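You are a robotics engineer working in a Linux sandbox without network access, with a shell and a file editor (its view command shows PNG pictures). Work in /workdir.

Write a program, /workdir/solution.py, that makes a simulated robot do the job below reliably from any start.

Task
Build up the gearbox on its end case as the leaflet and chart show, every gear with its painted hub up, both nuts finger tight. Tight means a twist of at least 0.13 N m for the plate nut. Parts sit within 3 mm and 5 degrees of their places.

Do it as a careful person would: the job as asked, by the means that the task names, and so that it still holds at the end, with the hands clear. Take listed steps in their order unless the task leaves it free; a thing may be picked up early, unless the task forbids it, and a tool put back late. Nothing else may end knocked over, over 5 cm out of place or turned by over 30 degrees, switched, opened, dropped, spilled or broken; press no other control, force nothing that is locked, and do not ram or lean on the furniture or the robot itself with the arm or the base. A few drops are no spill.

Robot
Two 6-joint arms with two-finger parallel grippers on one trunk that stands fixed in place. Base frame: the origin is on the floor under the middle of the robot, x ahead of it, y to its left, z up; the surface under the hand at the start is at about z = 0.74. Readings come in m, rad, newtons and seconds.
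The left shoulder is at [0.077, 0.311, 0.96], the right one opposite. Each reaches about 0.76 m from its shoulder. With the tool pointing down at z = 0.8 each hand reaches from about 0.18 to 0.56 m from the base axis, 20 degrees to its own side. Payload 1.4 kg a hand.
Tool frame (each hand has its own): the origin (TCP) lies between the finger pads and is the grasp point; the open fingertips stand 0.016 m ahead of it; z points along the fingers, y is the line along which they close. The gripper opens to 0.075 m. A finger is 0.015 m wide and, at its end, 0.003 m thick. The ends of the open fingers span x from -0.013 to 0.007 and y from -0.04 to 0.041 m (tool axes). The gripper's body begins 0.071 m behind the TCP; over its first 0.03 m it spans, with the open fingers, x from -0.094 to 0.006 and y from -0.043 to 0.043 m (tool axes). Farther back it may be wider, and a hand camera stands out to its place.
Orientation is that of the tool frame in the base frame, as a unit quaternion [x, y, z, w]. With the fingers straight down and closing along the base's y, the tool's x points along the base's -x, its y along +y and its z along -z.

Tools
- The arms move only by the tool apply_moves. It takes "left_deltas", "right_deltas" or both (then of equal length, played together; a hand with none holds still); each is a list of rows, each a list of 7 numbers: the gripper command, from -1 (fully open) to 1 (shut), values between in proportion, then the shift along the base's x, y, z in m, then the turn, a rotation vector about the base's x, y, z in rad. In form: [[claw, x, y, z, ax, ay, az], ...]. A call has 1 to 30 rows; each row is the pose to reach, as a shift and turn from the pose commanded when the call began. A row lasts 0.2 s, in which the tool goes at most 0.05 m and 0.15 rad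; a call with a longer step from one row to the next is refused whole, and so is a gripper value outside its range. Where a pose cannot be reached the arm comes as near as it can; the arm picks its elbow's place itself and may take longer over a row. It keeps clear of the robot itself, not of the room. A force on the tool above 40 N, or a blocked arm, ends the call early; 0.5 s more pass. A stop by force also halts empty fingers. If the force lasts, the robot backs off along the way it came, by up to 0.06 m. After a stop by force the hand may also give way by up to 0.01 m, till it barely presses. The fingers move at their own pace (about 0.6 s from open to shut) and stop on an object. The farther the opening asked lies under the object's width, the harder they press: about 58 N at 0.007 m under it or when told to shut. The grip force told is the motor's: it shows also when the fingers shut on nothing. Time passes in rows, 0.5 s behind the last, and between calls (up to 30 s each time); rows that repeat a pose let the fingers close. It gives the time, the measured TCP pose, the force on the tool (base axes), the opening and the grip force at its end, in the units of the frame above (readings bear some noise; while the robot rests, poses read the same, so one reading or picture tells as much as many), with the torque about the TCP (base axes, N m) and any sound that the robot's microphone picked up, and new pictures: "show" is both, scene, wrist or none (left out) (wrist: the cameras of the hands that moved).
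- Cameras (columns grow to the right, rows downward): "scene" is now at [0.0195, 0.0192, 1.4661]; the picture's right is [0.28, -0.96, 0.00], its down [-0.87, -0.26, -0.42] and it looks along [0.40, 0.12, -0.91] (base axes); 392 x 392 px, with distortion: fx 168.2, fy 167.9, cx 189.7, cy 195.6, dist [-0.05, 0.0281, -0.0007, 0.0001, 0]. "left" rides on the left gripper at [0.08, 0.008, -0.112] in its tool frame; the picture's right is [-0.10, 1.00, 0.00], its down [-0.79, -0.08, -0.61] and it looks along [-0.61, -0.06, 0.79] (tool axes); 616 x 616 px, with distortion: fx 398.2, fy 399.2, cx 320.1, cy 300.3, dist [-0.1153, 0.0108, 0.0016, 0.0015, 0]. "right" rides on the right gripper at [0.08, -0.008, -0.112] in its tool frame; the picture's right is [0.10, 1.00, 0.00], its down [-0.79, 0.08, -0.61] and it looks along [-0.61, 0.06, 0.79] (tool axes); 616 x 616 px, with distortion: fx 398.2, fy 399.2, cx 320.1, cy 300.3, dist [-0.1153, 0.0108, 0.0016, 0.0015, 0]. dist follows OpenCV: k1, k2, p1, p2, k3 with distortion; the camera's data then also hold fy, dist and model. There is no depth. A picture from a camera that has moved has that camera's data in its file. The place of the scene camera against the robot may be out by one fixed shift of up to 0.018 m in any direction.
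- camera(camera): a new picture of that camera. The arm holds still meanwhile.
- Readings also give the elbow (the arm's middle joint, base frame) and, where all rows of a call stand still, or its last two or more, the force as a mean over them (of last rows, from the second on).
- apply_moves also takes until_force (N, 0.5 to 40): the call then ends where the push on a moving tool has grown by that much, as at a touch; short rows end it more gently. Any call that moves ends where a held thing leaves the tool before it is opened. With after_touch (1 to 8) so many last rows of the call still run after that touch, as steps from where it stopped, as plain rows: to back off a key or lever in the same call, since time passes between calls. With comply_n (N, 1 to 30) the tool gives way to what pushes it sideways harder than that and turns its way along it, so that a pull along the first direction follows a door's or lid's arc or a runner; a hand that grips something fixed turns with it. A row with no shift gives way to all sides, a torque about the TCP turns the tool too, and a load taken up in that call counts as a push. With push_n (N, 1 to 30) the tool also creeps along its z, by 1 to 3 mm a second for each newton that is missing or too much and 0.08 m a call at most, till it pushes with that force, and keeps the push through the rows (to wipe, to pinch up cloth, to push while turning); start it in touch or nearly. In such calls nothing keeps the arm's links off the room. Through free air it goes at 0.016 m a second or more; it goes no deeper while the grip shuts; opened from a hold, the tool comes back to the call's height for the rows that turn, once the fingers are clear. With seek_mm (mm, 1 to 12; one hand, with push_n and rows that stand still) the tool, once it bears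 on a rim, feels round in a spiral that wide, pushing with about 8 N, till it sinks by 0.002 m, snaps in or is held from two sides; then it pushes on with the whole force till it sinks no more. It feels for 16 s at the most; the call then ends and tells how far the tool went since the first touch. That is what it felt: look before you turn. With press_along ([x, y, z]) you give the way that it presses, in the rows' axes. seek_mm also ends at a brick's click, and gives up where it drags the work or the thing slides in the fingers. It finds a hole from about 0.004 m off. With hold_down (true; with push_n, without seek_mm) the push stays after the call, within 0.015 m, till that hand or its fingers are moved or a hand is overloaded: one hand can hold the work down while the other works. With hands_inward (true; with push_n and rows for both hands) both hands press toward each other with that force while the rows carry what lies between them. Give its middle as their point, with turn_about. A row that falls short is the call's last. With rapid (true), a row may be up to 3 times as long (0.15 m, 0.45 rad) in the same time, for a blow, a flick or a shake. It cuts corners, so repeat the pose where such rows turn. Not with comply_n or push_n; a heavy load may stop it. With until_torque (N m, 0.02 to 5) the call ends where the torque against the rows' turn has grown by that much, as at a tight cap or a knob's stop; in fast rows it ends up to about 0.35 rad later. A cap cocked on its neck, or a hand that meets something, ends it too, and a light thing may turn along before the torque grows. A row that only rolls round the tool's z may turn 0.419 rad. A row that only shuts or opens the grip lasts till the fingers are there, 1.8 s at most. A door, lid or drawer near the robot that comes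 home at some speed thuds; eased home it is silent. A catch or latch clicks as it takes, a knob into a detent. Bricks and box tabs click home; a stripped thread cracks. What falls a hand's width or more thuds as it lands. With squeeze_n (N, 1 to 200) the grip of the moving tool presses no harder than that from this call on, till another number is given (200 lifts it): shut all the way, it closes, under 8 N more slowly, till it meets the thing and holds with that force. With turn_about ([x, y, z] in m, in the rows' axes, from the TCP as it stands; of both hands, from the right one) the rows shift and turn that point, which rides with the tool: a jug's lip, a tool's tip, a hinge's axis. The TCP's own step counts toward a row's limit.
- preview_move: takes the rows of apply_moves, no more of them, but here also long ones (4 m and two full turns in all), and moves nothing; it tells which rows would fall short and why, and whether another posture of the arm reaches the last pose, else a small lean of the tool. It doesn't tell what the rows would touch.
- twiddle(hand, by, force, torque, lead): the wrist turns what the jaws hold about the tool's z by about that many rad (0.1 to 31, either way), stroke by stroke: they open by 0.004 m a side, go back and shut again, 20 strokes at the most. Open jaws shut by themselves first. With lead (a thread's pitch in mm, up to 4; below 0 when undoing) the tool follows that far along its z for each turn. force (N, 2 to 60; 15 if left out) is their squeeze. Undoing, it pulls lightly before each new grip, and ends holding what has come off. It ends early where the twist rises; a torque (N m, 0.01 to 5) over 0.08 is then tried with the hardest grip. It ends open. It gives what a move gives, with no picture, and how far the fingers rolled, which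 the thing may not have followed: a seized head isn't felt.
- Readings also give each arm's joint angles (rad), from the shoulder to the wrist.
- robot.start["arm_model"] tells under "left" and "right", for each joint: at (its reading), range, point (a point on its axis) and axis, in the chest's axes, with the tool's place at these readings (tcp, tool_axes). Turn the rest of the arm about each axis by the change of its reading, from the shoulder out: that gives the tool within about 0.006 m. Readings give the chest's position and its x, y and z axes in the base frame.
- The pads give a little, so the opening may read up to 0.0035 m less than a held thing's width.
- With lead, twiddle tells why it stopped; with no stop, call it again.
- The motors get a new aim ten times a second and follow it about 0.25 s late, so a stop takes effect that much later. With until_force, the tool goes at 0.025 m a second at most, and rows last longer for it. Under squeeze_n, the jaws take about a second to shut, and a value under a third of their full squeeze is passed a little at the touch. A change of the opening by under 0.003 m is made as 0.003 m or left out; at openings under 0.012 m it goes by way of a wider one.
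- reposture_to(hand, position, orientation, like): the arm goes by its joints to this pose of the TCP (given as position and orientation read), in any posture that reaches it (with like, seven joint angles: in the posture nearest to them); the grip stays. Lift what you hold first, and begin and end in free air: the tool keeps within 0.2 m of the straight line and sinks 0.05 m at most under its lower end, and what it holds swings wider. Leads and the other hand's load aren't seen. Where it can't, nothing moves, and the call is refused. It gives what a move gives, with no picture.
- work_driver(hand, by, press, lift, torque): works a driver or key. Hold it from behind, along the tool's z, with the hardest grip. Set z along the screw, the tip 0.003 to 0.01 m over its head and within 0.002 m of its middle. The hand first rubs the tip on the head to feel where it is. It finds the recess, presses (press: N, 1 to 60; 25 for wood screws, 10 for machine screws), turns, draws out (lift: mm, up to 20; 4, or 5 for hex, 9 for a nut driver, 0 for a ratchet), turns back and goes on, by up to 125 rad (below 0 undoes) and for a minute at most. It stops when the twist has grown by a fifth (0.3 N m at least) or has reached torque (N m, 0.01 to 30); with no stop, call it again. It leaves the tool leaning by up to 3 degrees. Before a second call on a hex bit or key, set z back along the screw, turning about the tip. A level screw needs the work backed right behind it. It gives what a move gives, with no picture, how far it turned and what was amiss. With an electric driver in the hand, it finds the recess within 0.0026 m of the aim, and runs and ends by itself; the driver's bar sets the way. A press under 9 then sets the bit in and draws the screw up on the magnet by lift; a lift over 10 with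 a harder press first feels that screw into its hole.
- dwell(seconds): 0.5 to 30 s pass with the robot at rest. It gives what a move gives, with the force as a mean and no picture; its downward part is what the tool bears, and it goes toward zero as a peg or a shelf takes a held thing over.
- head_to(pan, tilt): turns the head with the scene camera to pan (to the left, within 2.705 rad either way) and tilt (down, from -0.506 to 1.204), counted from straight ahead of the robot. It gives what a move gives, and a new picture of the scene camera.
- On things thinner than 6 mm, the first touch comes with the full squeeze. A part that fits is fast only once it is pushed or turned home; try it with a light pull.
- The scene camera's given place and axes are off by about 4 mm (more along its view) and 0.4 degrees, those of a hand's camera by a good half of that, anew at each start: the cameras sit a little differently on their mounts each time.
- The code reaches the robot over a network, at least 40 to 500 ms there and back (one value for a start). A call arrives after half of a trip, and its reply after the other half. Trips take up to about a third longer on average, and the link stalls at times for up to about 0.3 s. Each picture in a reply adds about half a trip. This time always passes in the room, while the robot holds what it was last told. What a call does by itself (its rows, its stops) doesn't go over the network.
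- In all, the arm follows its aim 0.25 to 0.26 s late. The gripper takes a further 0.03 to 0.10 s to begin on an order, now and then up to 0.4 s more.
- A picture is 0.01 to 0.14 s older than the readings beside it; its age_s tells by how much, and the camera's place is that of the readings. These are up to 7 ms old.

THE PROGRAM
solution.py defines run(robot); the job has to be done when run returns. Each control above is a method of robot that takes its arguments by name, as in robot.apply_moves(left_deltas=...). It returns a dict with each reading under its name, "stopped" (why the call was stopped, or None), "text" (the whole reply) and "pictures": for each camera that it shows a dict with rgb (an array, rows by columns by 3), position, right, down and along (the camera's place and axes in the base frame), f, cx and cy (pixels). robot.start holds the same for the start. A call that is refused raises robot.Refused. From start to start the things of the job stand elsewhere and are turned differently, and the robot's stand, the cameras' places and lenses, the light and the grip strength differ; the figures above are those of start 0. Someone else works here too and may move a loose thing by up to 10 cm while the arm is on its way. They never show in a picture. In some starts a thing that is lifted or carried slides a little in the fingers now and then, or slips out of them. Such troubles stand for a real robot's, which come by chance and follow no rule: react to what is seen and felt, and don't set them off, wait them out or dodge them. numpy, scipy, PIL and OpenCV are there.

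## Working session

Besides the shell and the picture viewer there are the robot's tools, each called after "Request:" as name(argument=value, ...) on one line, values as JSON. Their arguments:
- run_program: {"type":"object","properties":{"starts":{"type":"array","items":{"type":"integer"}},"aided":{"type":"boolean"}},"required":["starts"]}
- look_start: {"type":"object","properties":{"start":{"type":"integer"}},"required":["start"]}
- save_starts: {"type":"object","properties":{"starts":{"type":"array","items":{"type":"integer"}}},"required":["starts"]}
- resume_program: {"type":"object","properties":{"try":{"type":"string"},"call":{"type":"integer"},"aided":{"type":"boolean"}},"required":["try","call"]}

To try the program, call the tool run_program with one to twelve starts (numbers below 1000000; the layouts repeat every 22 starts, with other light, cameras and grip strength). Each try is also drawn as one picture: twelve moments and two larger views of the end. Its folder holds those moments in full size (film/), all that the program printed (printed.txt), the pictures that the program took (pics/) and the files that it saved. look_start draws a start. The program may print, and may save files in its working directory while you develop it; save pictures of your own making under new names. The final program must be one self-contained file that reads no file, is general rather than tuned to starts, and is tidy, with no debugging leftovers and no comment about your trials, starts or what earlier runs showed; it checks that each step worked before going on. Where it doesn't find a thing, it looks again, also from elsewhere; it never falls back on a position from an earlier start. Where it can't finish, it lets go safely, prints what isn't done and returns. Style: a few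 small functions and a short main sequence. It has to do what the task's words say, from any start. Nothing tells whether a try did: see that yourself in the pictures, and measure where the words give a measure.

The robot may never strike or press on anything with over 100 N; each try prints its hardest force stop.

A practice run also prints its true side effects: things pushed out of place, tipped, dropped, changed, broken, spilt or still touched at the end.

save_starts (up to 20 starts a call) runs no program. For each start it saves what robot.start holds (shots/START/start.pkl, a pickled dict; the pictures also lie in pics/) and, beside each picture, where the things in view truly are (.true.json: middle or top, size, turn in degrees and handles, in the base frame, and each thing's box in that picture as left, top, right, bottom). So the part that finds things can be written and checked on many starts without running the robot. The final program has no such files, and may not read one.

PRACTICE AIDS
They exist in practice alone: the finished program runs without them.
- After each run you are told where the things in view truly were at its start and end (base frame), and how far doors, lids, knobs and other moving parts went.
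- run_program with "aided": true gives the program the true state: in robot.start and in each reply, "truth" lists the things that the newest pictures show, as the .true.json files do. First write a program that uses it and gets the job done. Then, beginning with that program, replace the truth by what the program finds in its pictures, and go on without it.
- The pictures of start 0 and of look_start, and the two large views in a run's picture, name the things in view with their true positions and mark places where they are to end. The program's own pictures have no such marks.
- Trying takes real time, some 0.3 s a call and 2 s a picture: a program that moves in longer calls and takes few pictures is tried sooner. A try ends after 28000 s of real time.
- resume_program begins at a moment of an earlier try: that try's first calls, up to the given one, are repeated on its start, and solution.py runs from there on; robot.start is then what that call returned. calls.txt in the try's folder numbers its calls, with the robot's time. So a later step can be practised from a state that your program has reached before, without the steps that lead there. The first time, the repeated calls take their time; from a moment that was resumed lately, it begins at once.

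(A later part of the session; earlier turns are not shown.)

```bash
cd /workdir && cat src/d_find.py
```

```text
# ---------------------------------------------------------------- finding things

def band(inner, outer):
    return lambda x, y: (inner ** 2 <= x * x + y * y) & (x * x + y * y <= outer ** 2)


def frame(inner, outer):
    return lambda x, y: ~((abs(x) < inner[0]) & (abs(y) < inner[1])) & (abs(x) < outer[0]) & (abs(y) < outer[1])


def twin(shape, apart):
    return lambda x, y: shape(x, abs(y) - apart)


@dataclass(frozen=True, eq=False)
class Kind:
    """A kind of part: it is held by its neck, above its floor. Its looks are (height, colour class, area) in mm.
    A part that has fallen over is a kind of its own, in whose frame the `proper` kind has the pose `lie`."""
    name: str
    radius: float
    height: float
    neck: float
    floor: float
    mass: float
    looks: tuple
    proper: object = None
    lie: tuple = None


def gear(paint, teeth):
    neck, floor, face = (15, 10, (10, "grey", band(17, teeth - 2))) if teeth > 20 else (teeth, 0, (5, "grey", band(14, 18)))
    return Kind(paint + " gear", (teeth + 1) * MM, 20 * MM, neck * MM, floor * MM, teeth ** 2 * 2.9e-4,
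                ((20, paint, band(12.4, 14.8)), (20, "dark", band(0, 8)), (5, "wood", band(teeth + 7, teeth + 13)), face))


WHITE, YELLOW, GREEN, BLUE, ORANGE, RED = (gear(paint, teeth) for paint, teeth in (
    ("white", 18), ("yellow", 23), ("green", 27), ("blue", 31), ("orange", 35), ("red", 40)))
PAINTED = YELLOW, GREEN, BLUE, ORANGE, RED
SLEEVE = Kind("sleeve", 14 * MM, 10 * MM, 14 * MM, 0, 0.02,
              ((10, "dark", band(10.8, 13.2)), (5, "wood", band(19, 25))))
HUB = Kind("brass hub", 28 * MM, 10 * MM, 28 * MM, 0, 0.15,
           ((10, "grey", band(12.5, 18.5)), (10, "brass", band(21.5, 26.5)), (5, "wood", band(34, 40))))
BEARING = Kind("bearing", 21 * MM, 12 * MM, 21 * MM, 0, 0.08,
               ((12.5, "pink", band(14.5, 18)), (12.5, "grey", band(10.8, 12)), (5, "wood", band(27, 33))))
NUT = Kind("nut", 11 * MM, 13 * MM, 8.5 * MM, 4.5 * MM, 0.02,
           ((12.5, "dark", band(0, 3.5)), (12.5, "brass", band(6.3, 8.3)), (12.5, "lit", band(6.3, 8.3)),
            (5, "wood", band(14, 18)), (5, "wood", band(16, 22))))
PLATE = Kind("plate", 112 * MM, 10 * MM, 7.5 * MM, 3.5 * MM, 0.25,
             ((10, "grey", frame((22, 54), (27, 106))), (5, "wood", twin(band(0, 14), 29)),
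              (5, "wood", frame((34, 114), (42, 122)))))
CASE = Kind("case", 150 * MM, 163 * MM, 0, 0, 0,
            ((5, "dark", frame((62, 118), (76, 126))), (5, "wood", frame((84, 134), (94, 144))),
             (20, "grey", frame((0, 0), (35, 90)))))


def upset(kind, **changes):
    return replace(kind, name="upset " + kind.name, proper=kind, **{"lie": (UP * kind.height, rot_y(np.pi)), **changes})


def upset_gear(kind):
    """A gear on its hub is taken by its wall, with one finger in the bore."""
    rim = kind.radius / MM
    return upset(kind, neck=(rim - 9) / 2 * MM, floor=13 * MM,
                 looks=((20, "steel", band(11.5, 16)), (20, "steel", band(11.5, rim - 3)), (20, "dark", band(0, 8)),
                        (15, "ground", band(rim + 5, rim + 11))))


LUMP = (10, "odd", band(0, 7)), (10, "lit", band(4, 8)), (5, "ground", band(16, 20)), (5, "ground", band(18, 24))
LYING_NUT = upset(NUT, height=22 * MM, neck=10.5 * MM, floor=3 * MM, looks=LUMP,
                  lie=(np.array([-6, 0, 11.5]) * MM, rot_y(1.825) @ rot_z(np.pi / 2)))
UPSET = [LYING_NUT, upset(NUT, neck=11 * MM, looks=LUMP)] + [upset_gear(kind) for kind in (WHITE, *PAINTED)]


def ramp(values, low, high):
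    return np.clip((values - low) / (high - low), 0, 1)


def colour_class(colours, name):
    """From 0 to 1: how well each colour fits the class of that name."""
    wood = woodiness(colours)
    hue, saturation, value = cv2.split(cv2.cvtColor(colours, cv2.COLOR_RGB2HSV))

    def tinted(middle, width, least):
        near = ramp(abs((hue - middle + 180) % 360 - 180), width * 1.4, width * 0.8)
        return near * ramp(saturation, least - 0.1, least + 0.05) * ramp(value, 0.15, 0.3)

    if name in PAINTS:
        return tinted(*PAINTS[name])
    pale = ramp(saturation, 0.36, 0.22)
    if name == "brass":
        golden = tinted(50, 16, 0.15) * ramp(value, 0.3, 0.45) * (1 - 0.8 * wood)
        return np.maximum(golden, pale * ramp(value, 0.8, 1.0))
    dark = ramp(value, 0.55, 0.35)
    return {"wood": wood, "odd": 1 - wood, "ground": np.maximum(wood, 0.8 * dark), "dark": dark, "lit": 1 - dark,
            "white": pale * ramp(value, 0.45, 0.65), "steel": pale * ramp(value, 0.25, 0.4),
            "grey": np.maximum(pale, ramp(value, 0.4, 0.25))}[name]


PAINTS = {"red": (0, 12, 0.45), "pink": (0, 22, 0.25), "orange": (24, 10, 0.35), "yellow": (54, 10, 0.35),
          "green": (135, 35, 0.3), "blue": (220, 30, 0.3)}


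class Plan:
    """The colour classes on the bench as seen from above, fused over views."""

    def __init__(self, views, low, high, cell):
        self.views, self.low, self.cell, self.open = views, np.array(low), cell, 1.0
        self.shape, self.layers = tuple(((high - self.low) / cell).astype(int)), {}

    def sights(self, height):
        """Each view with the part of the grid that it covers, the pixels there and how well they are seen."""
        for view in self.views:
            first, last = (np.clip(((c - self.low) / self.cell).astype(int), 0, self.shape) for c in view.footprint())
            if (last > first + 1).all():
                corner, eye = self.low + first * self.cell, view.pose[0] - UP * BENCH
                pixels = view.from_above(corner, last - first, self.cell, height * MM)
                x, y = (np.float32(corner[k] - eye[k] + self.cell * np.arange(last[k] - first[k])) for k in (0, 1))
                near = 1 / (x[:, None] ** 2 + y ** 2 + np.float32(eye[2] ** 2))
                weight = view.sample(view.clear, pixels) * near * near * near * np.float32(0.1 * eye[2] ** 4)
                yield view, np.s_[first[0]:last[0], first[1]:last[1]], pixels, weight

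    def layer(self, height, name):
        """A colour class at that height, and how well each cell is seen."""
        if (height, name) not in self.layers:
            total, seen = np.zeros((2, *self.shape), np.float32)
            for view, part, pixels, weight in self.sights(height):
                total[part] += view.sample(colour_class(view.colours()[:PALM_ROW], name), pixels) * weight
                seen[part] += weight
            self.layers[height, name] = np.uint8([255 * total / (seen + 1e-9), 255 * np.minimum(seen / 0.02, 1)])
        return self.layers[height, name] / np.float32(255)

    def scores(self, kind, yaw=0.0):
        """From 0 to 1 for each cell: how much it looks like the middle of such a thing."""
        reach = int((kind.radius + 16 * MM) / self.cell)
        steps = np.arange(-reach, reach + 1) * self.cell / MM
        x, y = (spread(steps, steps) @ rot_z(yaw)[:2, :2]).T
        score = 1.0
        for height, name, area in kind.looks:
            kernel = area(x, y).reshape(len(steps), -1).astype(np.float32)
            share, seen = self.layer(height, name)
            fits, seen = (cv2.filter2D(image, -1, kernel / kernel.sum()) for image in (share * seen, seen))
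            score = score * np.clip(fits / np.maximum(seen, 0.4 if name == "wood" else 0.7), 0, 1)
        return score

    def cells(self, points):
        """Column and row of these places."""
        return np.rint((np.asarray(points)[..., :2] - self.low) / self.cell).astype(np.int32)[..., ::-1]

    def places(self, mask):
        return self.low + np.argwhere(mask) * self.cell

    def bare(self):
        """Where the bench top is seen to be bare."""
        wood, seen = self.layer(5, "wood")
        return (wood * seen > 0.8).astype(np.uint8)

    def bench(self):
        """The outline of the largest stretch of bench top, as corners."""
        _, labels, stats, _ = cv2.connectedComponentsWithStats(cv2.morphologyEx(self.bare(), cv2.MORPH_OPEN, disc(0.01 / self.cell)))
        return cv2.convexHull(self.places(labels == 1 + stats[1:, -1].argmax()).astype(np.float32))[:, 0]

    def within(self, outline, taken=(), doubtful=()):
        """Keeps later finds inside an outline and off the discs (x, y, radius) that are taken."""
        self.open = cv2.erode(cv2.fillConvexPoly(np.zeros(self.shape, np.float32), self.cells(outline), 1), disc(8 * MM / self.cell))
        for discs, weight in ((doubtful, 0.5), (taken, 0)):
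            for x, y, radius in discs:
                cv2.circle(self.open, self.cells((x, y)).tolist(), int(radius / self.cell), weight, -1)
        return self

    def find(self, kind, count=1, yaws=(0.0,)):
        """The best places for such things, as (score, position, yaw)."""
        all_scores = np.array([self.scores(kind, yaw) for yaw in yaws])
        scores, found = all_scores.max(0) * self.open, []
        for _ in range(count):
            at, score = peak(scores)
            row, column = np.rint(at).astype(int)
            found.append((score, self.low + at * self.cell, yaws[all_scores[:, row, column].argmax()]))
            cv2.circle(scores, (int(column), int(row)), int(1.5 * kind.radius / self.cell), 0, -1)
        return found


# ---------------------------------------------------------------- measuring by edges

def arc(x, y, z, radius, middle=0.0, half=np.pi, count=28):
    """Points on a level circle, each with the edge's direction there."""
    a = middle + half * (2 * (np.arange(count) + 0.5) / count - 1)
    return np.c_[x + radius * np.cos(a), y + radius * np.sin(a), z + 0 * a, -np.sin(a), np.cos(a), 0 * a]


def segment(a, b, count):
    a, b = np.array(a), np.array(b)
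    return np.c_[a + (b - a) * ((np.arange(count) + 0.5) / count)[:, None], np.tile((b - a) / length(b - a), (count, 1))]


def bearing_of(vector):
    return np.arctan2(vector[1], vector[0])


def flanks(x, y, low, high, radius, eye, count):
    """The two upright edges of a cylinder, as seen from `eye`."""
    way = eye[:2] - (x, y)
    angles = bearing_of(way) + np.arccos(min(1, radius / length(way))) * np.array([-1, 1])
    feet = np.c_[x + radius * np.cos(angles), y + radius * np.sin(angles)]
    return np.vstack([segment([*foot, low], [*foot, high], count) for foot in feet])


def rectangle(half_x, half_y, z, count):
    corners = np.array([[-1, -1, 1], [1, -1, 1], [1, 1, 1], [-1, 1, 1]]) * [half_x, half_y, z]
    return np.vstack([segment(a, b, count) for a, b in zip(corners, np.roll(corners, -1, 0))])


def block_outline(half_x, half_y, height, eye):
    """The outline of a flat block: its foot on the sides that face the eye, its top on the others."""
    edges = rectangle(half_x, half_y, height, 20)
    edges[np.cross(eye - edges[:, :3], edges[:, 3:])[:, 2] > 0, 2] = 0
    return edges


def trace(view, image, points, directions, reach):
    """The strongest edge near each point: its pixel, its normal, and whether there is one."""
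    pixels = view.project(points)
    along = view.project(points + directions * 1e-4) - pixels
    along /= length(along)[:, None] + 1e-12
    normals, steps = along[:, ::-1] * [-1, 1], np.arange(-reach - 1, reach + 1.1, 0.5)
    profile = sum(view.sample(image, (pixels + k * along)[:, None] + normals[:, None] * steps[:, None]) for k in (-1, 0, 1))
    slope, steps = length(profile[:, 2:] - profile[:, :-2]) / 3, steps[1:-1]
    crests = np.where(slope[:, 1:-1] >= np.maximum(slope[:, :-2], slope[:, 2:]), slope[:, 1:-1], 0)
    best = (crests * np.exp(-0.8 * (steps[1:-1] / reach) ** 2)).argmax(1) + 1
    before, top, after = (slope[np.arange(len(best)), best + k] for k in (-1, 0, 1))
    offset = steps[best] + np.clip((before - after) / (2 * (before - 2 * top + after) - 1e-9), -1, 1) / 2
    return pixels + normals * offset[:, None], normals, view.sees(points) & (crests.max(1) > 0.025)


def fit_edges(views, outline, pose, doubt, reaches, paint=False):
    """Shifts and turns a thing, within `doubt`, till its outline lies on edges; gives its pose and the share that does."""
    x, doubt = np.zeros(6), np.array(doubt) + 1e-6
    for reach in reaches:
        now, found = shifted(pose, x), []
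        for view in views:
            edges = outline(placed(inverted(now), view.pose[0]))
            pixels, normals, good = trace(view, view.contrasts(paint), placed(now, edges[:, :3]), edges[:, 3:] @ now[1].T, reach)
            found.append((view, edges[good, :3], pixels[good], normals[good]))

        def misses(by):
            moved = shifted(pose, by)
            return np.concatenate([((v.project(placed(moved, p)) - at) * n).sum(1) for v, p, at, n in found])

        for _ in range(4):
            miss, slopes = jacobian(misses, x)
            weight = 1 / (1 + (miss / (reach / 4)) ** 2)
            x -= np.linalg.solve((slopes.T * weight) @ slopes + np.diag(doubt ** -2.0),
                                 slopes.T @ (weight * miss) + x / doubt ** 2)
    now = shifted(pose, x)
    shown = sum(v.sees(placed(now, outline(placed(inverted(now), v.pose[0]))[:, :3])).sum() for v in views)
    return now, (abs(misses(x)) < 0.8).sum() / max(shown, 12)


def standing(position, yaw=0.0, height=0.0):
    return np.r_[position[:2], BENCH + height], rot_z(yaw)


Post = namedtuple("Post", "x y radius foot top")


def post(*sizes):
    return Post(*np.array(sizes) * MM)


SHORT, LEFT, RIGHT = post(-35.5, 49.5, 9.9, 30, 54), post(0, 29, 9.9, 30, 157), post(0, -29, 9.9, 30, 157)
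PILLARS = [post(0, y, 11, 20, 143) for y in (92, -92)]
STUDS = [post(0, y, 4.9, 153, 163) for y in (92, -92)]
MIDDLE = post(0, 0, 0, 143, 163)


def case_outline(eye, covered=0.0, capped=False):
    """The case's edges; the long shafts are hidden up to the height `covered`, the pillars' tops if it is capped."""
    edges, cap = [block_outline(78 * MM, 128 * MM, 8 * MM, eye)], np.eye(6)[2] * MIDDLE.foot
    for x, y, radius, foot, top in (LEFT, RIGHT):
        edges += [arc(x, y, top, 7.85 * MM), flanks(x, y, np.clip(covered, 70 * MM, top - 4 * MM), top - 3 * MM, radius, eye, 12)]
    edges += [arc(x, y, top, 4 * MM, count=14) for x, y, _, _, top in STUDS]
    if capped:
        edges += [part_outline(PLATE, eye - cap[:3]) + cap]
    else:
        edges += [arc(x, y, top, 10 * MM, bearing_of(eye[:2] - (x, y)), 2.2) for x, y, _, _, top in PILLARS]
    return np.vstack(edges + ([] if covered > SHORT.top else [arc(SHORT.x, SHORT.y, SHORT.top, 7.85 * MM)]))


def part_outline(kind, eye):
    """A part's edges in its own frame: the origin under its middle, z up."""
    near = bearing_of(eye)

    def ring(z, radius, side=0, half=np.pi, y=0):
        return arc(0, y * MM, z * MM, radius * MM, near + side * np.pi, half, int(9 * half))

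    if kind is PLATE:
        holes = [ring(10, radius, y=y) for y, radius in ((29, 21.35), (-29, 21.35), (92, 5.15), (-92, 5.15))]
        return np.vstack([block_outline(28 * MM, 108 * MM, kind.height, eye)] + holes)
    if kind is NUT:
        corners = arc(0, 0, kind.height, kind.neck / np.cos(np.pi / 6), np.pi / 6, count=6)[:, :3]
        sides = [segment(a, b, 5) for a, b in zip(corners, np.roll(corners, -1, 0))]
        sides += [segment(c * [1, 1, 0.3], c * [1, 1, 0.85], 5) for c in corners if np.cos(bearing_of(c) - near) > -0.45]
        return np.vstack(sides + [ring(13, 5), ring(0, 11, 0, 1)] + [ring(1.3, 11.55, side, 0.9) for side in (0.45, -0.45)])
    steep = eye[2] - kind.height > 0.1 * length(eye)
    if kind is SLEEVE:
        wall, edges = (1, 9, 13.9), [ring(10, 13.1, 1, 1.2), ring(0.1, 13.8, 0, 1.3), ring(10, 11.2, 0, 0.7)]
        edges += [ring(0.8, 10.2, 1, 0.7)] if eye[2] > 0.55 * length(eye) else []
    elif kind is HUB:
        wall, edges = (0, 10, 28), [ring(10, 28, 1, 1.5), ring(0, 27.8, 0, 1), ring(10, 11.2), ring(10, 20), ring(10, 27.9, 0, 1.5)]
    elif kind is BEARING:
        wall, edges = (1, 11, 21), [ring(12, 20, 1, 1.1), ring(0.65, 21, 0, 1.2), ring(12, 13.25), ring(12, 17.9), ring(11, 10.2, 1, 1.2)]
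    else:
        bore = [ring(20, 10.5, 0, 1.2), ring(19.2, 10.25, 1, 1.5)] if kind is WHITE else [ring(20, 12.1)]
        wall, edges = (12.5, 19.5, 15.2), [ring(20, 15.1, 1, 1.4), ring(11.4, 15.2, 0, 1.3)] + bore
    return np.vstack(edges[:None if steep else 2] + [flanks(0, 0, *np.array(wall) * MM, eye, 6)])


def likeliest(view, outline, pose, moves, paint):
    """The one of these shifts and turns of a thing that puts its outline on the most edges."""
    edges = outline(placed(inverted(pose), view.pose[0]))
    points, ways = edges[:, :3] @ pose[1].T, edges[:, 3:] @ pose[1].T
    along = view.project(pose[0] + points + ways * 1e-4) - view.project(pose[0] + points)
    along /= length(along)[:, None] + 1e-12
    moved = points @ Rotation.from_rotvec(moves[:, 3:]).as_matrix().transpose(0, 2, 1) + (pose[0] + moves[:, :3])[:, None]
    pixels = view.project(moved.reshape(-1, 3)).reshape(len(moves), -1, 2)
    image = cv2.GaussianBlur(view.contrasts(paint), (0, 0), 0.8) / 8
    across, down = (view.sample(cv2.Sobel(image, -1, *way) * view.clear[..., None], pixels) for way in ((1, 0), (0, 1)))
    slope = length(down * along[:, :1] - across * along[:, 1:])
    return shifted(pose, moves[np.tanh(slope / 0.025).mean(1).argmax()])


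def measure(view, outline, pose, moves, doubt, paint=False):
    """Where a thing lies in a close picture, at or near this pose, and the share of its outline that was found."""
    stayed = fit_edges([view], outline, pose, doubt, (4, 3, 2), paint)
    moved = fit_edges([view], outline, likeliest(view, outline, pose, moves, paint), np.array(doubt) * 2, (3, 2, 2), paint)
    return moved if moved[1] > max(stayed[1] + 0.1, 0.48) else stayed
```

```bash
cd /workdir && cat src/e_arm.py src/f_plan.py src/g_bench.py
```

```text
# ---------------------------------------------------------------- moving an arm

STIFFNESS = np.array([80, 80, 80, 10, 10, 10.0])
LIFT = np.eye(6)[1]
SETTLING = np.array([0, 2, 4, 0, 1, 0]) * 1e-3
RUN_UP = np.array([12, 20, -20, 20, -20, 20]) * 1e-3


class Arm:
    """One arm: it keeps track of its commanded angles and moves to true poses."""

    def __init__(self, robot, hand):
        self.robot, self.hand, self.side = robot, hand, 1 if hand == "left" else -1
        start, picture = robot.start, robot.start["pictures"][hand]
        tool = np.array(start[hand + "_position"]), Rotation.from_quat(start[hand + "_orientation"]).as_matrix()
        axes = Rotation.from_matrix(np.array([picture[k] for k in ("right", "down", "along")]).T).as_matrix()
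        self.model = Model(self.side, carried(inverted(tool), (np.array(picture["position"]), axes)))
        self.gap, self.held, self.view, self.trim = FULL_OPENING, None, None, np.zeros(6)
        self.read(start)
        self.aim, self.adrift = self.q, True

    def read(self, reply):
        self.q, self.opening = np.delete(reply[self.hand + "_joint angles"], 2), reply[self.hand + "_gripper_width"]
        self.reply = reply

    def load(self):
        return self.held.kind.mass if self.held else 0.0

    def state(self):
        return self.q, np.clip((self.q - self.aim) / 0.008, -1, 1), self.load()

    def tool(self):
        return self.model.tool(*self.state())

    def droop(self, q, load):
        """How far the joints come to rest from their command."""
        return SETTLING + (self.model.torques(q, load) - self.model.torques(q, 0)) / STIFFNESS

    def friction(self, q):
        """How far each joint's command must lead for it to move."""
        weight = abs(self.model.torques(q, self.load()))
        return np.array([6.5, 12 + 1.2 * weight[1], 12 + 1.1 * weight[2], 16.5, 10, 10]) * 1e-3

    def aim_for(self, pose, push=0.0):
        """The command that brings the tool to a true pose, or as near as the joints allow, to push down there."""
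        load = self.load() - push / 9.8
        q = self.model.readings_for(pose, load)
        return np.clip(q - self.droop(q, load), Q_MIN + 0.025, Q_MAX - 0.025)

    def play(self, aims, look=False, **options):
        """Commands these angles, a row each or more where a step is long; False if the robot stopped or fell short."""
        aims = self.through(aims)
        for first in range(0, len(aims), 30):
            batch, origin = aims[first:first + 30], forward(self.side, self.aim)
            rows = [[1 - 2 * self.gap / FULL_OPENING, *difference(forward(self.side, q), origin)] for q in batch]
            show = "wrist" if look and first + 30 >= len(aims) else "none"
            try:
                reply = self.robot.apply_moves(**{self.hand + "_deltas": np.array(rows).tolist()}, show=show, **options)
            except self.robot.Refused as why:
                self.adrift = True
                raise Trouble(f"a move was refused: {why}")
            self.read(reply)
            done = not reply["stopped"] and "out of reach" not in reply["text"]
            self.aim = batch[-1] if done else self.q
            self.adrift |= not done
            if not done:
                break
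        if look:
            shown = reply if show == "wrist" else self.robot.camera(camera=self.hand)
            self.view = View(shown["pictures"][self.hand], self.model, *self.state(), self.opening)
        return done

    def reposture(self, q):
        """Goes to these angles by a move that sets the command outright, if the robot finds a way."""
        position, R = forward(self.side, q)
        with suppress(self.robot.Refused):
            self.read(self.robot.reposture_to(hand=self.hand, position=position.tolist(), like=np.insert(q, 2, 0).tolist(),
                                              orientation=Rotation.from_matrix(R).as_quat().tolist()))
            self.aim, self.adrift = q, False

    def between(self, a, b):
        """Even steps by the joints, each short enough for a row."""
        for count in range(1, 99):
            aims = np.linspace(a, b, count + 1)
            poses = [forward(self.side, q) for q in aims]
            steps = np.array([difference(*pair) for pair in zip(poses[1:], poses)])
            if length(steps[:, :3]).max() < 0.047 and length(steps[:, 3:]).max() < 0.145:
                return list(aims[1:])

    def through(self, aims):
        """Rows from the present command through these."""
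        return [q for a, b in zip([self.aim] + aims, aims) for q in self.between(a, b)]

    def line(self, start, pose, stride):
        """Poses on the straight way from one to another."""
        way = difference(pose, start)
        count = int(max(length(way[:3]) / stride, length(way[3:]) / (4 * stride))) + 1
        return [shifted(start, way * k / count) for k in range(count + 1)]

    def follow(self, poses, push=0.0, **options):
        """Goes along true poses; each joint's command leads by its friction."""
        aims = np.array([self.aim_for(pose, push) for pose in poses])
        steps = np.diff(aims, axis=0)
        ways = np.clip(8 * steps / (abs(steps).max() + 1e-6), -1, 1)
        aims = [q + self.friction(q) * way for q, way in zip(aims[1:], ways)]
        return self.play(aims + aims[-1:], **options)

    def glide(self, pose, stride=15 * MM, **options):
        return self.follow(self.line(self.tool(), pose, stride), **options)

    def sweep(self):
        """The tool's shift per radian of the shoulder's lifting joint."""
        tool, points, axes = linkage(self.side, self.q)
        return np.cross(axes[1], tool[0] - points[1])

    def settle(self, pose, above=0.0, **options):
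        """Comes to rest over a pose. Each joint runs up from the same side as always, and learns what it falls short."""
        lift = LIFT * above / self.sweep()[2]
        aim = self.aim_for(pose) + lift
        lead = self.friction(aim) * np.sign(RUN_UP) + self.trim
        back = aim - RUN_UP - lead
        run = [aim + lead - RUN_UP * share for share in (1, 0.75, 0.5, 0.25, 0, 0)]
        self.play([(self.aim + back) / 2, back, back] + run, **options)
        short = self.model.readings_for(pose) + lift - self.model.readings_for(self.tool())
        self.trim = np.clip(self.trim + 0.3 * np.clip(short, -0.012, 0.012), -0.012, 0.012)

    def poise(self, pose, above, within):
        """Comes to rest so that the shoulder alone can lower the tool onto a pose; False if it keeps missing."""
        for _ in range(5):
            self.settle(pose, above)
            off = self.tool()[0] - pose[0]
            miss = off - self.sweep() * off[2] / self.sweep()[2]
            note('   poise', np.r_[miss[:2], off[2]] * 1e3, self.trim * 1e3)
            if length(miss) < within:
                break
        return length(miss) < 3 * MM

    def lower(self, height, push, **options):
        """Lowers the tool by the shoulder alone, while friction holds the other joints, and pushes there."""
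        lever = -self.sweep()[2]
        lead = (self.tool()[0][2] - height) / lever + push * lever / STIFFNESS[1]
        return self.play([self.aim + LIFT * lead * share for share in (0.2, 0.4, 0.6, 0.8, 1, 1)], **options)

    def land(self, pose, push):
        """Brings the open jaws down round a part: by the shoulder alone, unless that would sweep a finger across it."""
        self.glide(raised(pose, 17 * MM), 10 * MM)
        if abs(self.sweep() @ pose[1][:, 1]) < 0.3 * abs(self.sweep()[2]):
            self.poise(pose, 12 * MM, 2 * MM)
            self.lower(pose[0][2], push)
        else:
            self.glide(pose, 3 * MM, push=push)

    def grip(self, gap, **options):
        self.gap = min(gap, FULL_OPENING)
        self.play([self.aim] * 3, **options)


# ---------------------------------------------------------------- keeping clear, and choosing grips

def finger_points():
    """Points over one finger's inner and outer face."""
    points = []
    for z, back in zip(np.linspace(16, -50, 10), (-4, -12, -21, -30, -39, -52, -72, -94, -94, -94)):
        for x in np.linspace(back, 6, int((6 - back) / 10) + 2):
            points += [(x, 0, z), (x, 3 + (16 - z) * 0.3 * np.interp(x, (back, 0), (0.3 if z > -35 else 1, 1)), z)]
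    return np.array(points) * MM


FINGER_SKIN = finger_points()
# Balls that fill the gripper's body, its camera and the wrist: x, y, z, radius.
BODY = np.r_[np.c_[spread(np.linspace(-88, 0, 9), np.linspace(-39, 39, 7), [-68, -86]), np.full(126, 7)],
             [(-44, 0, z, 36) for z in (-115, -140, -166)],
             [(x, y, z, 14) for x, z in ((25, -120), (50, -120), (84, -116), (84, -124)) for y in (-10, 10)]] * MM
# Where each hand rests: x, y, z of the tool, heading and lean in degrees.
RESTS = {1: (0.25, 0.52, 1.0, 5, 3), -1: (0.25, -0.34, 1.0, 0, 3)}
LEANS = np.radians([-20, -10, 0, 10, 20, 25, 30, 35, 40, 44, 48, 51, 54, 57])


def balls(side, pose, q, gap):
    """The hand and forearm as balls (x, y, z, radius) in the base frame."""
    skin = np.vstack(fingers(FINGER_SKIN, gap))
    elbow, wrist, palm = linkage(side, q)[1][2:5]
    limb = np.r_[np.linspace(elbow, wrist, 6), [(wrist + palm) / 2]]
    return np.c_[np.r_[placed(pose, np.r_[skin, BODY[:, :3]]), limb], np.r_[np.zeros(len(skin)), BODY[:, 3], [0.042] * 7]]


def clearance(side, balls, obstacles):
    """The least room between an arm's balls and upright cylinders (x, y, radius, top), the other arm at rest, or the bench."""
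    other = np.linspace(SHOULDER[:2] * [1, -side], RESTS[-side][:2], 5)
    obstacles = np.r_[obstacles, [(x, y, 0.11, 0.6) for x, y in other]]
    near = obstacles[cdist(obstacles[:, :2], balls[::9, :2]).min(1) < 0.16]
    beside, above = cdist(balls[:, :2], near[:, :2]) - near[:, 2], balls[:, 2:3] - BENCH - near[:, 3]
    room = np.hypot(np.maximum(beside, 0), np.maximum(above, 0)) + np.minimum(np.maximum(beside, above), 0)
    room = np.minimum(room.min(1, initial=1.0), np.where(balls[:, 3] > 0, balls[:, 2] - BENCH, 1.0))
    return (room - balls[:, 3]).min()


def in_hand(kind, lean):
    """A part's pose in the tool's frame when it is held with this lean, the fingertips on its floor."""
    R = facing(0, lean)
    corner = np.array([3.5 * (lean - 0.9), 0, max(0, -9.5 * lean)]) * MM + UP * kind.floor
    return inverted((corner - R @ [5.5 * MM, 0, 16 * MM], R))


def makeshift(kind, lean):
    """A hold that only serves to take a part from an awkward place: across the plate, or short of a far part's middle."""
    change = (np.zeros(3), rot_z(np.pi / 2)) if kind is PLATE else (np.array([3 * MM * (lean > 0.6), 0, 0]), np.eye(3))
    return carried(in_hand(kind, lean), change)


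def thickness(kind, inner):
    """How thick a part is between the jaws."""
    return 56 * MM if kind is PLATE and abs(inner[1][1, 0]) > 0.7 else 2 * kind.neck


def lean_of(inner):
    return np.arctan2(-inner[1][0, 2], -inner[1][2, 2])


def holding(inner, place, yaw):
    """The tool's pose at which a held part stands upright at a place."""
    return carried((place, rot_z(yaw)), inverted(inner))


@dataclass
class Site:
    """Where a part is taken or left, at one of the `yaws` if any are given. The jaws open by `spare`; the hand comes
    down by `rise`, may stop short by one of the `falls`, turns by `swing` either way, and needs `room` all round."""
    place: np.ndarray
    obstacles: np.ndarray
    spare: float
    yaws: tuple = ()
    rise: float = 40 * MM
    falls: tuple = (0.0,)
    swing: float = 0.0
    room: float = 3 * MM


Grip = namedtuple("Grip", "cost arm inner yaw fall")


def cheapest(grips):
    return min(grips, key=lambda grip: grip.cost)


def strain(arm, pose):
    """How awkward a pose is for the arm."""
    q = arm.model.readings_for(pose)
    if slack(q) < 0.05:
        return np.inf
    return 0.05 / slack(q) + 3 * max(0, 1.1 - q[2]) ** 2 + (q[4] - np.pi / 2) ** 2 + 0.1 * q[5] ** 2


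def best_grip(arm, kind, inner, site):
    """The best heading for an arm that holds a part so at a site; its cost is infinite if there is none."""
    tries, best, gap = [], Grip(np.inf, arm, inner, 0, 0), thickness(kind, inner) + site.spare
    for yaw in site.yaws or bearing_of(site.place - arm.model.shoulder) + np.radians(np.arange(-105, 106, 7.5)):
        poses = [holding(inner, site.place, yaw + by) for by in {-site.swing, 0, site.swing}]
        cost = max(strain(arm, raised(pose, by)) for pose in poses for by in (0, site.rise))
        tries.append((cost + 2.5 * (lean_of(inner) - 0.4) ** 2, yaw, poses))
    for (cost, yaw, poses), fall in product(sorted(tries, key=lambda t: t[0]), site.falls):
        if cost + 20 * fall < best.cost:
            room = min(clearance(arm.side, balls(arm.side, low, arm.model.readings_for(low), gap), site.obstacles)
                       for low in (raised(pose, fall) for pose in poses))
            if room > site.room:
                best = cheapest([best, Grip(cost + 20 * fall + max(0, 1 - room / 0.01) ** 2 * 2, arm, inner, yaw, fall)])
    return best


def grips(arms, kind, site, hold=in_hand, leans=LEANS):
    """The possible ways to hold a part at a site, the best first."""
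    ways = [best_grip(arm, kind, hold(kind, lean), site) for arm in arms for lean in leans]
    return sorted((grip for grip in ways if grip.cost < np.inf), key=lambda grip: grip.cost)


def route(arm, pose, obstacles):
    """Commands for a way to a pose that rises over everything in between, and the least room along it."""
    start, best = arm.tool(), (-1.0, None)
    for height, draw in spread([0.965, 1.0, 1.04], [0, 0.08, 0.16]):
        tops = []
        for position, R in (start, pose):
            out = (position - arm.model.shoulder) * [1, 1, 0]
            back = min(draw, max(length(out) - 0.35, 0)) * out / length(out)
            tops.append((np.r_[(position - back)[:2], max(height, position[2])], R))
        up, down = ([arm.aim_for(p) for p in arm.line(*leg, 0.035)] for leg in ((start, tops[0]), (tops[1], pose)))
        aims, room = arm.through(up[1:] + down[:1] + down), 20 * MM
        for q in aims[len(arm.through(up[1:2])) - 1:]:
            tool = arm.model.tool(q + arm.droop(q, arm.load()))
            ends = min(length(tool[0] - end[0]) for end in (start, pose))
            body = np.vstack([balls(arm.side, tool, q, arm.opening)] + ([arm.held.balls(tool)] if arm.held else []))
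            room = min(room, clearance(arm.side, body, obstacles) + max(0, 20 * MM - ends / 4))
        best = max(best, (room, aims), key=lambda b: b[0])
        if room > 19 * MM:
            break
    return best


# ---------------------------------------------------------------- what lies where

STOCK = {PLATE: 1, WHITE: 1, YELLOW: 2, GREEN: 2, BLUE: 2, ORANGE: 1, RED: 1, BEARING: 2, HUB: 2, SLEEVE: 4, NUT: 2}
AREA = (0.12, -0.55), (0.9, 0.9)
REACH = cv2.convexHull(np.float32(np.vstack([arc(SHOULDER[0], y, 0, 0.76)[:, :2] for y in (SHOULDER[1], -SHOULDER[1])])))[:, 0]
# The robot's own trunk and the feet of its arms, with room to spare, as cylinders: x, y, radius, top over the bench.
TRUNK = [(0.13, y, 0.05, 0.14) for y in np.linspace(-0.41, 0.41, 28)] + [(0.06, y, 0.09, 0.27) for y in (0.3, -0.3)]
# Looks over the bench: x, y, z of the tool, heading and lean in degrees. The last one is the arm's resting place.
LOOKS = {"left": [(0.42, 0.54, 1.0, 15, 20), (0.36, 0.50, 0.98, 60, 5), (0.40, 0.40, 0.98, -45, 20), (0.44, 0.30, 1.0, 0, 22),
                  (0.44, 0.12, 1.0, -25, 20), (0.36, 0.24, 0.98, -90, 8), (0.25, 0.20, 1.0, -5, 0), RESTS[1]],
         "right": [(0.43, -0.34, 1.0, -5, 20), (0.34, -0.28, 0.98, -55, 5), (0.40, -0.22, 0.98, 55, 20), (0.45, -0.12, 1.0, 0, 22),
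                   (0.42, 0.02, 1.0, 25, 20), (0.35, -0.08, 0.98, 100, 8), (0.25, -0.06, 1.0, 10, 0), RESTS[-1]]}


def look_pose(x, y, z, heading, lean):
    return np.array([x, y, z]), facing(np.radians(heading), np.radians(lean))


@dataclass(eq=False)
class Part:
    """A part with its pose: in the base frame, or in the tool's while it is held."""
    kind: Kind
    pose: tuple

    def cylinders(self):
        x, y, z = self.pose[0] - UP * BENCH
        if self.kind is PLATE:
            spots = placed(self.pose, spread([-18 * MM, 0, 18 * MM], np.linspace(-98, 98, 15) * MM, [0]))
            return [(x, y, 12 * MM, z + PLATE.height) for x, y, _ in spots]
        return [(x, y, self.kind.radius, z + 10 * MM), (x, y, min(self.kind.neck, 15 * MM), z + self.kind.height)]

    def squared(self, yaw):
        """The nearest heading at which the jaws meet its flats, if it has any."""
        step = {PLATE: np.pi, NUT: np.pi / 3}.get(self.kind)
        return yaw + (bearing_of(self.pose[1][:, 0]) - yaw + step / 2) % step - step / 2 if step else yaw

    def hull(self):
        """Points round the part, in its own frame."""
        if self.kind is PLATE:
            return np.vstack([rectangle(28 * MM, 108 * MM, z, 12)[:, :3] for z in (0, PLATE.height)])
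        rings = (0, self.kind.radius), (10 * MM, self.kind.radius), (self.kind.height, self.kind.neck)
        return np.vstack([arc(0, 0, z, radius, count=16)[:, :3] for z, radius in rings])

    def measure(self, view, pose, moves, doubt):
        return measure(view, lambda eye: part_outline(self.kind, eye), pose, moves, doubt, self.kind in PAINTED)

    def balls(self, tool):
        points = placed(carried(tool, self.pose), self.hull())
        return np.c_[points, np.zeros(len(points))]


class Bench:
    """The map of the bench, the case, the loose parts and whatever else stands in the way."""

    def __init__(self, views):
        self.grains = calibrate(views)
        plan = Plan(views, *AREA, 3 * MM)
        self.outline = cv2.intersectConvexConvex(plan.bench(), REACH)[1][:, 0]
        score, position, yaw = plan.within(self.outline).find(CASE, 1, np.radians(np.arange(-14, 15, 2)))[0]
        if score < 0.25:
            raise Trouble("the end case is not in sight")
        self.case = fit_edges(views, case_outline, standing(position, yaw), [0.01, 0.01, 0, 0, 0, 0.05], (8, 5, 3, 2))[0]
        self.parts, self.built, self.duds, self.walls = [], [], [], []
        for view in views:
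            self.hide_case(view)
        self.search(views)
        self.walls = self.find_walls(plan)

    def at(self, post, height=0.0):
        """The place on a post's axis at that height over the bench."""
        return placed(self.case, np.r_[post[:2], height])

    def hide_case(self, view):
        for post in (LEFT, RIGHT, *PILLARS, *STUDS):
            view.hide(placed(self.case, np.vstack([arc(*post[:2], z, post[2] + 2 * MM)[:, :3] for z in post[3:]])))
        for part in self.built:
            view.hide(placed(part.pose, part.hull()))

    def taken(self):
        """Discs over the loose parts, the case and what lies behind the walls."""
        behind = [(x + back, y, radius) for x, y, radius, _ in self.walls for back in (-0.01, 0.03, 0.07, 0.11)]
        return [c[:3] for c in [c for part in self.parts for c in part.cylinders()] + self.case_cylinders()] + behind

    def missing(self):
        """How many parts of each kind are unaccounted for."""
        return Counter(STOCK) - Counter(part.kind for part in self.parts + self.built)

    def forget(self, *parts):
        """Gives up parts that are not where they seemed to be."""
        self.parts = [part for part in self.parts if part not in parts]
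        self.duds += parts

    def search(self, views, least=0.2):
        """Adds the missing parts that these views show."""
        coarse, fine = Plan(views, *AREA, 3 * MM), Plan(views, *AREA, 1.25 * MM)
        for kind, count in self.missing().items():
            plan, yaws = (coarse, np.radians(np.arange(-90, 90, 3))) if kind is PLATE else (fine, (0.0,))
            duds = [(*part.pose[0][:2], 12 * MM) for part in self.duds if part.kind is kind]
            for score, position, yaw in plan.within(self.outline, self.taken(), duds).find(kind, count, yaws):
                note('   found', kind.name, '%.2f' % score, position * 1e3)
                if score > least:
                    self.parts.append(Part(kind, standing(position, yaw)))

    def find_walls(self, plan):
        """Whatever stands at the back of the bench, as a row of cylinders on the first cells that hide its top."""
        wood, seen = plan.layer(5, "wood")
        hidden = ((wood < 0.3) & (seen > 0.5)).astype(np.uint8)
        for x, y, radius in self.taken():
            cv2.circle(hidden, plan.cells((x, y)).tolist(), int((radius + 15 * MM) / plan.cell), 0, -1)
        hidden = cv2.morphologyEx(hidden, cv2.MORPH_OPEN, disc(4))
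        hidden[:plan.cells(self.case[0])[1] + 30] = 0
        feet = [plan.low + plan.cell * np.array([hidden[:, k].argmax(), k]) for k in range(0, plan.shape[1], 5) if hidden[:, k].any()]
        return [(x + 0.02 + back, y, 0.02, top) for x, y in feet for back, top in ((0, 0.05), (0.008, 0.12), (0.02, 0.27))]

    def case_cylinders(self):
        rim = [(x, y, 9 * MM, 13 * MM) for x, y in rectangle(70 * MM, 120 * MM, 0, 16)[:, :2]]
        body = [(x, y, 40 * MM, 21 * MM) for x, y in spread([-0.02, 0.02], np.linspace(-0.075, 0.075, 5))]
        posts = [(x, y, radius, top) for x, y, radius, _, top in (SHORT, LEFT, RIGHT, *PILLARS, *STUDS)]
        return [(*self.at(np.array(c))[:2], *c[2:]) for c in rim + body + posts]

    def obstacles(self, but=None):
        parts = [c for part in self.parts + self.built if part is not but for c in part.cylinders()]
        return np.array(TRUNK + self.walls + self.case_cylinders() + parts)

    def free_places(self, kind):
        """Poses on the bench that leave room round such a part."""
        obstacles, spots = self.obstacles(), spread(np.arange(0.2, 0.6, 0.025), np.arange(-0.4, 0.6, 0.025))
        for spot, yaw in product(spots, np.radians(np.arange(0, 180, 22.5)) if kind is PLATE else [0.0]):
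            own = np.array(Part(kind, standing(spot, yaw)).cylinders())
            room = cdist(own[:, :2], obstacles[:, :2]) - obstacles[:, 2] - own[:, 2:3]
            if room.min() > 20 * MM and all(cv2.pointPolygonTest(self.outline, c[:2], True) > c[2] + 0.03 for c in own):
                yield standing(spot, yaw)

    def seat(self, post):
        """The height at which the next part on a post comes to rest."""
        below = [part for part in self.built if length((part.pose[0] - self.at(post))[:2]) < 5 * MM]
        return post.foot + sum(part.kind.height for part in below)

    def add(self, kind, post):
        self.built.append(Part(kind, (self.at(post, self.seat(post)), self.case[1])))


def survey(arms):
    """Each hand looks over its side of the bench and comes to rest; if the case does not show, again from elsewhere."""
    for arm in arms:
        arm.reposture(arm.aim_for(look_pose(*LOOKS[arm.hand][-1])))
    for higher in (0, 0.03, -0.02):
        with suppress(Trouble):
            views = []
            for arm in arms:
                for look in LOOKS[arm.hand]:
                    aims = arm.between(arm.aim, arm.aim_for(raised(look_pose(*look), higher)))
                    arm.play(aims + aims[-1:] * 2, look=True)
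                    views.append(arm.view)
            return Bench(views)
    raise Stuck("the end case was not found")
```

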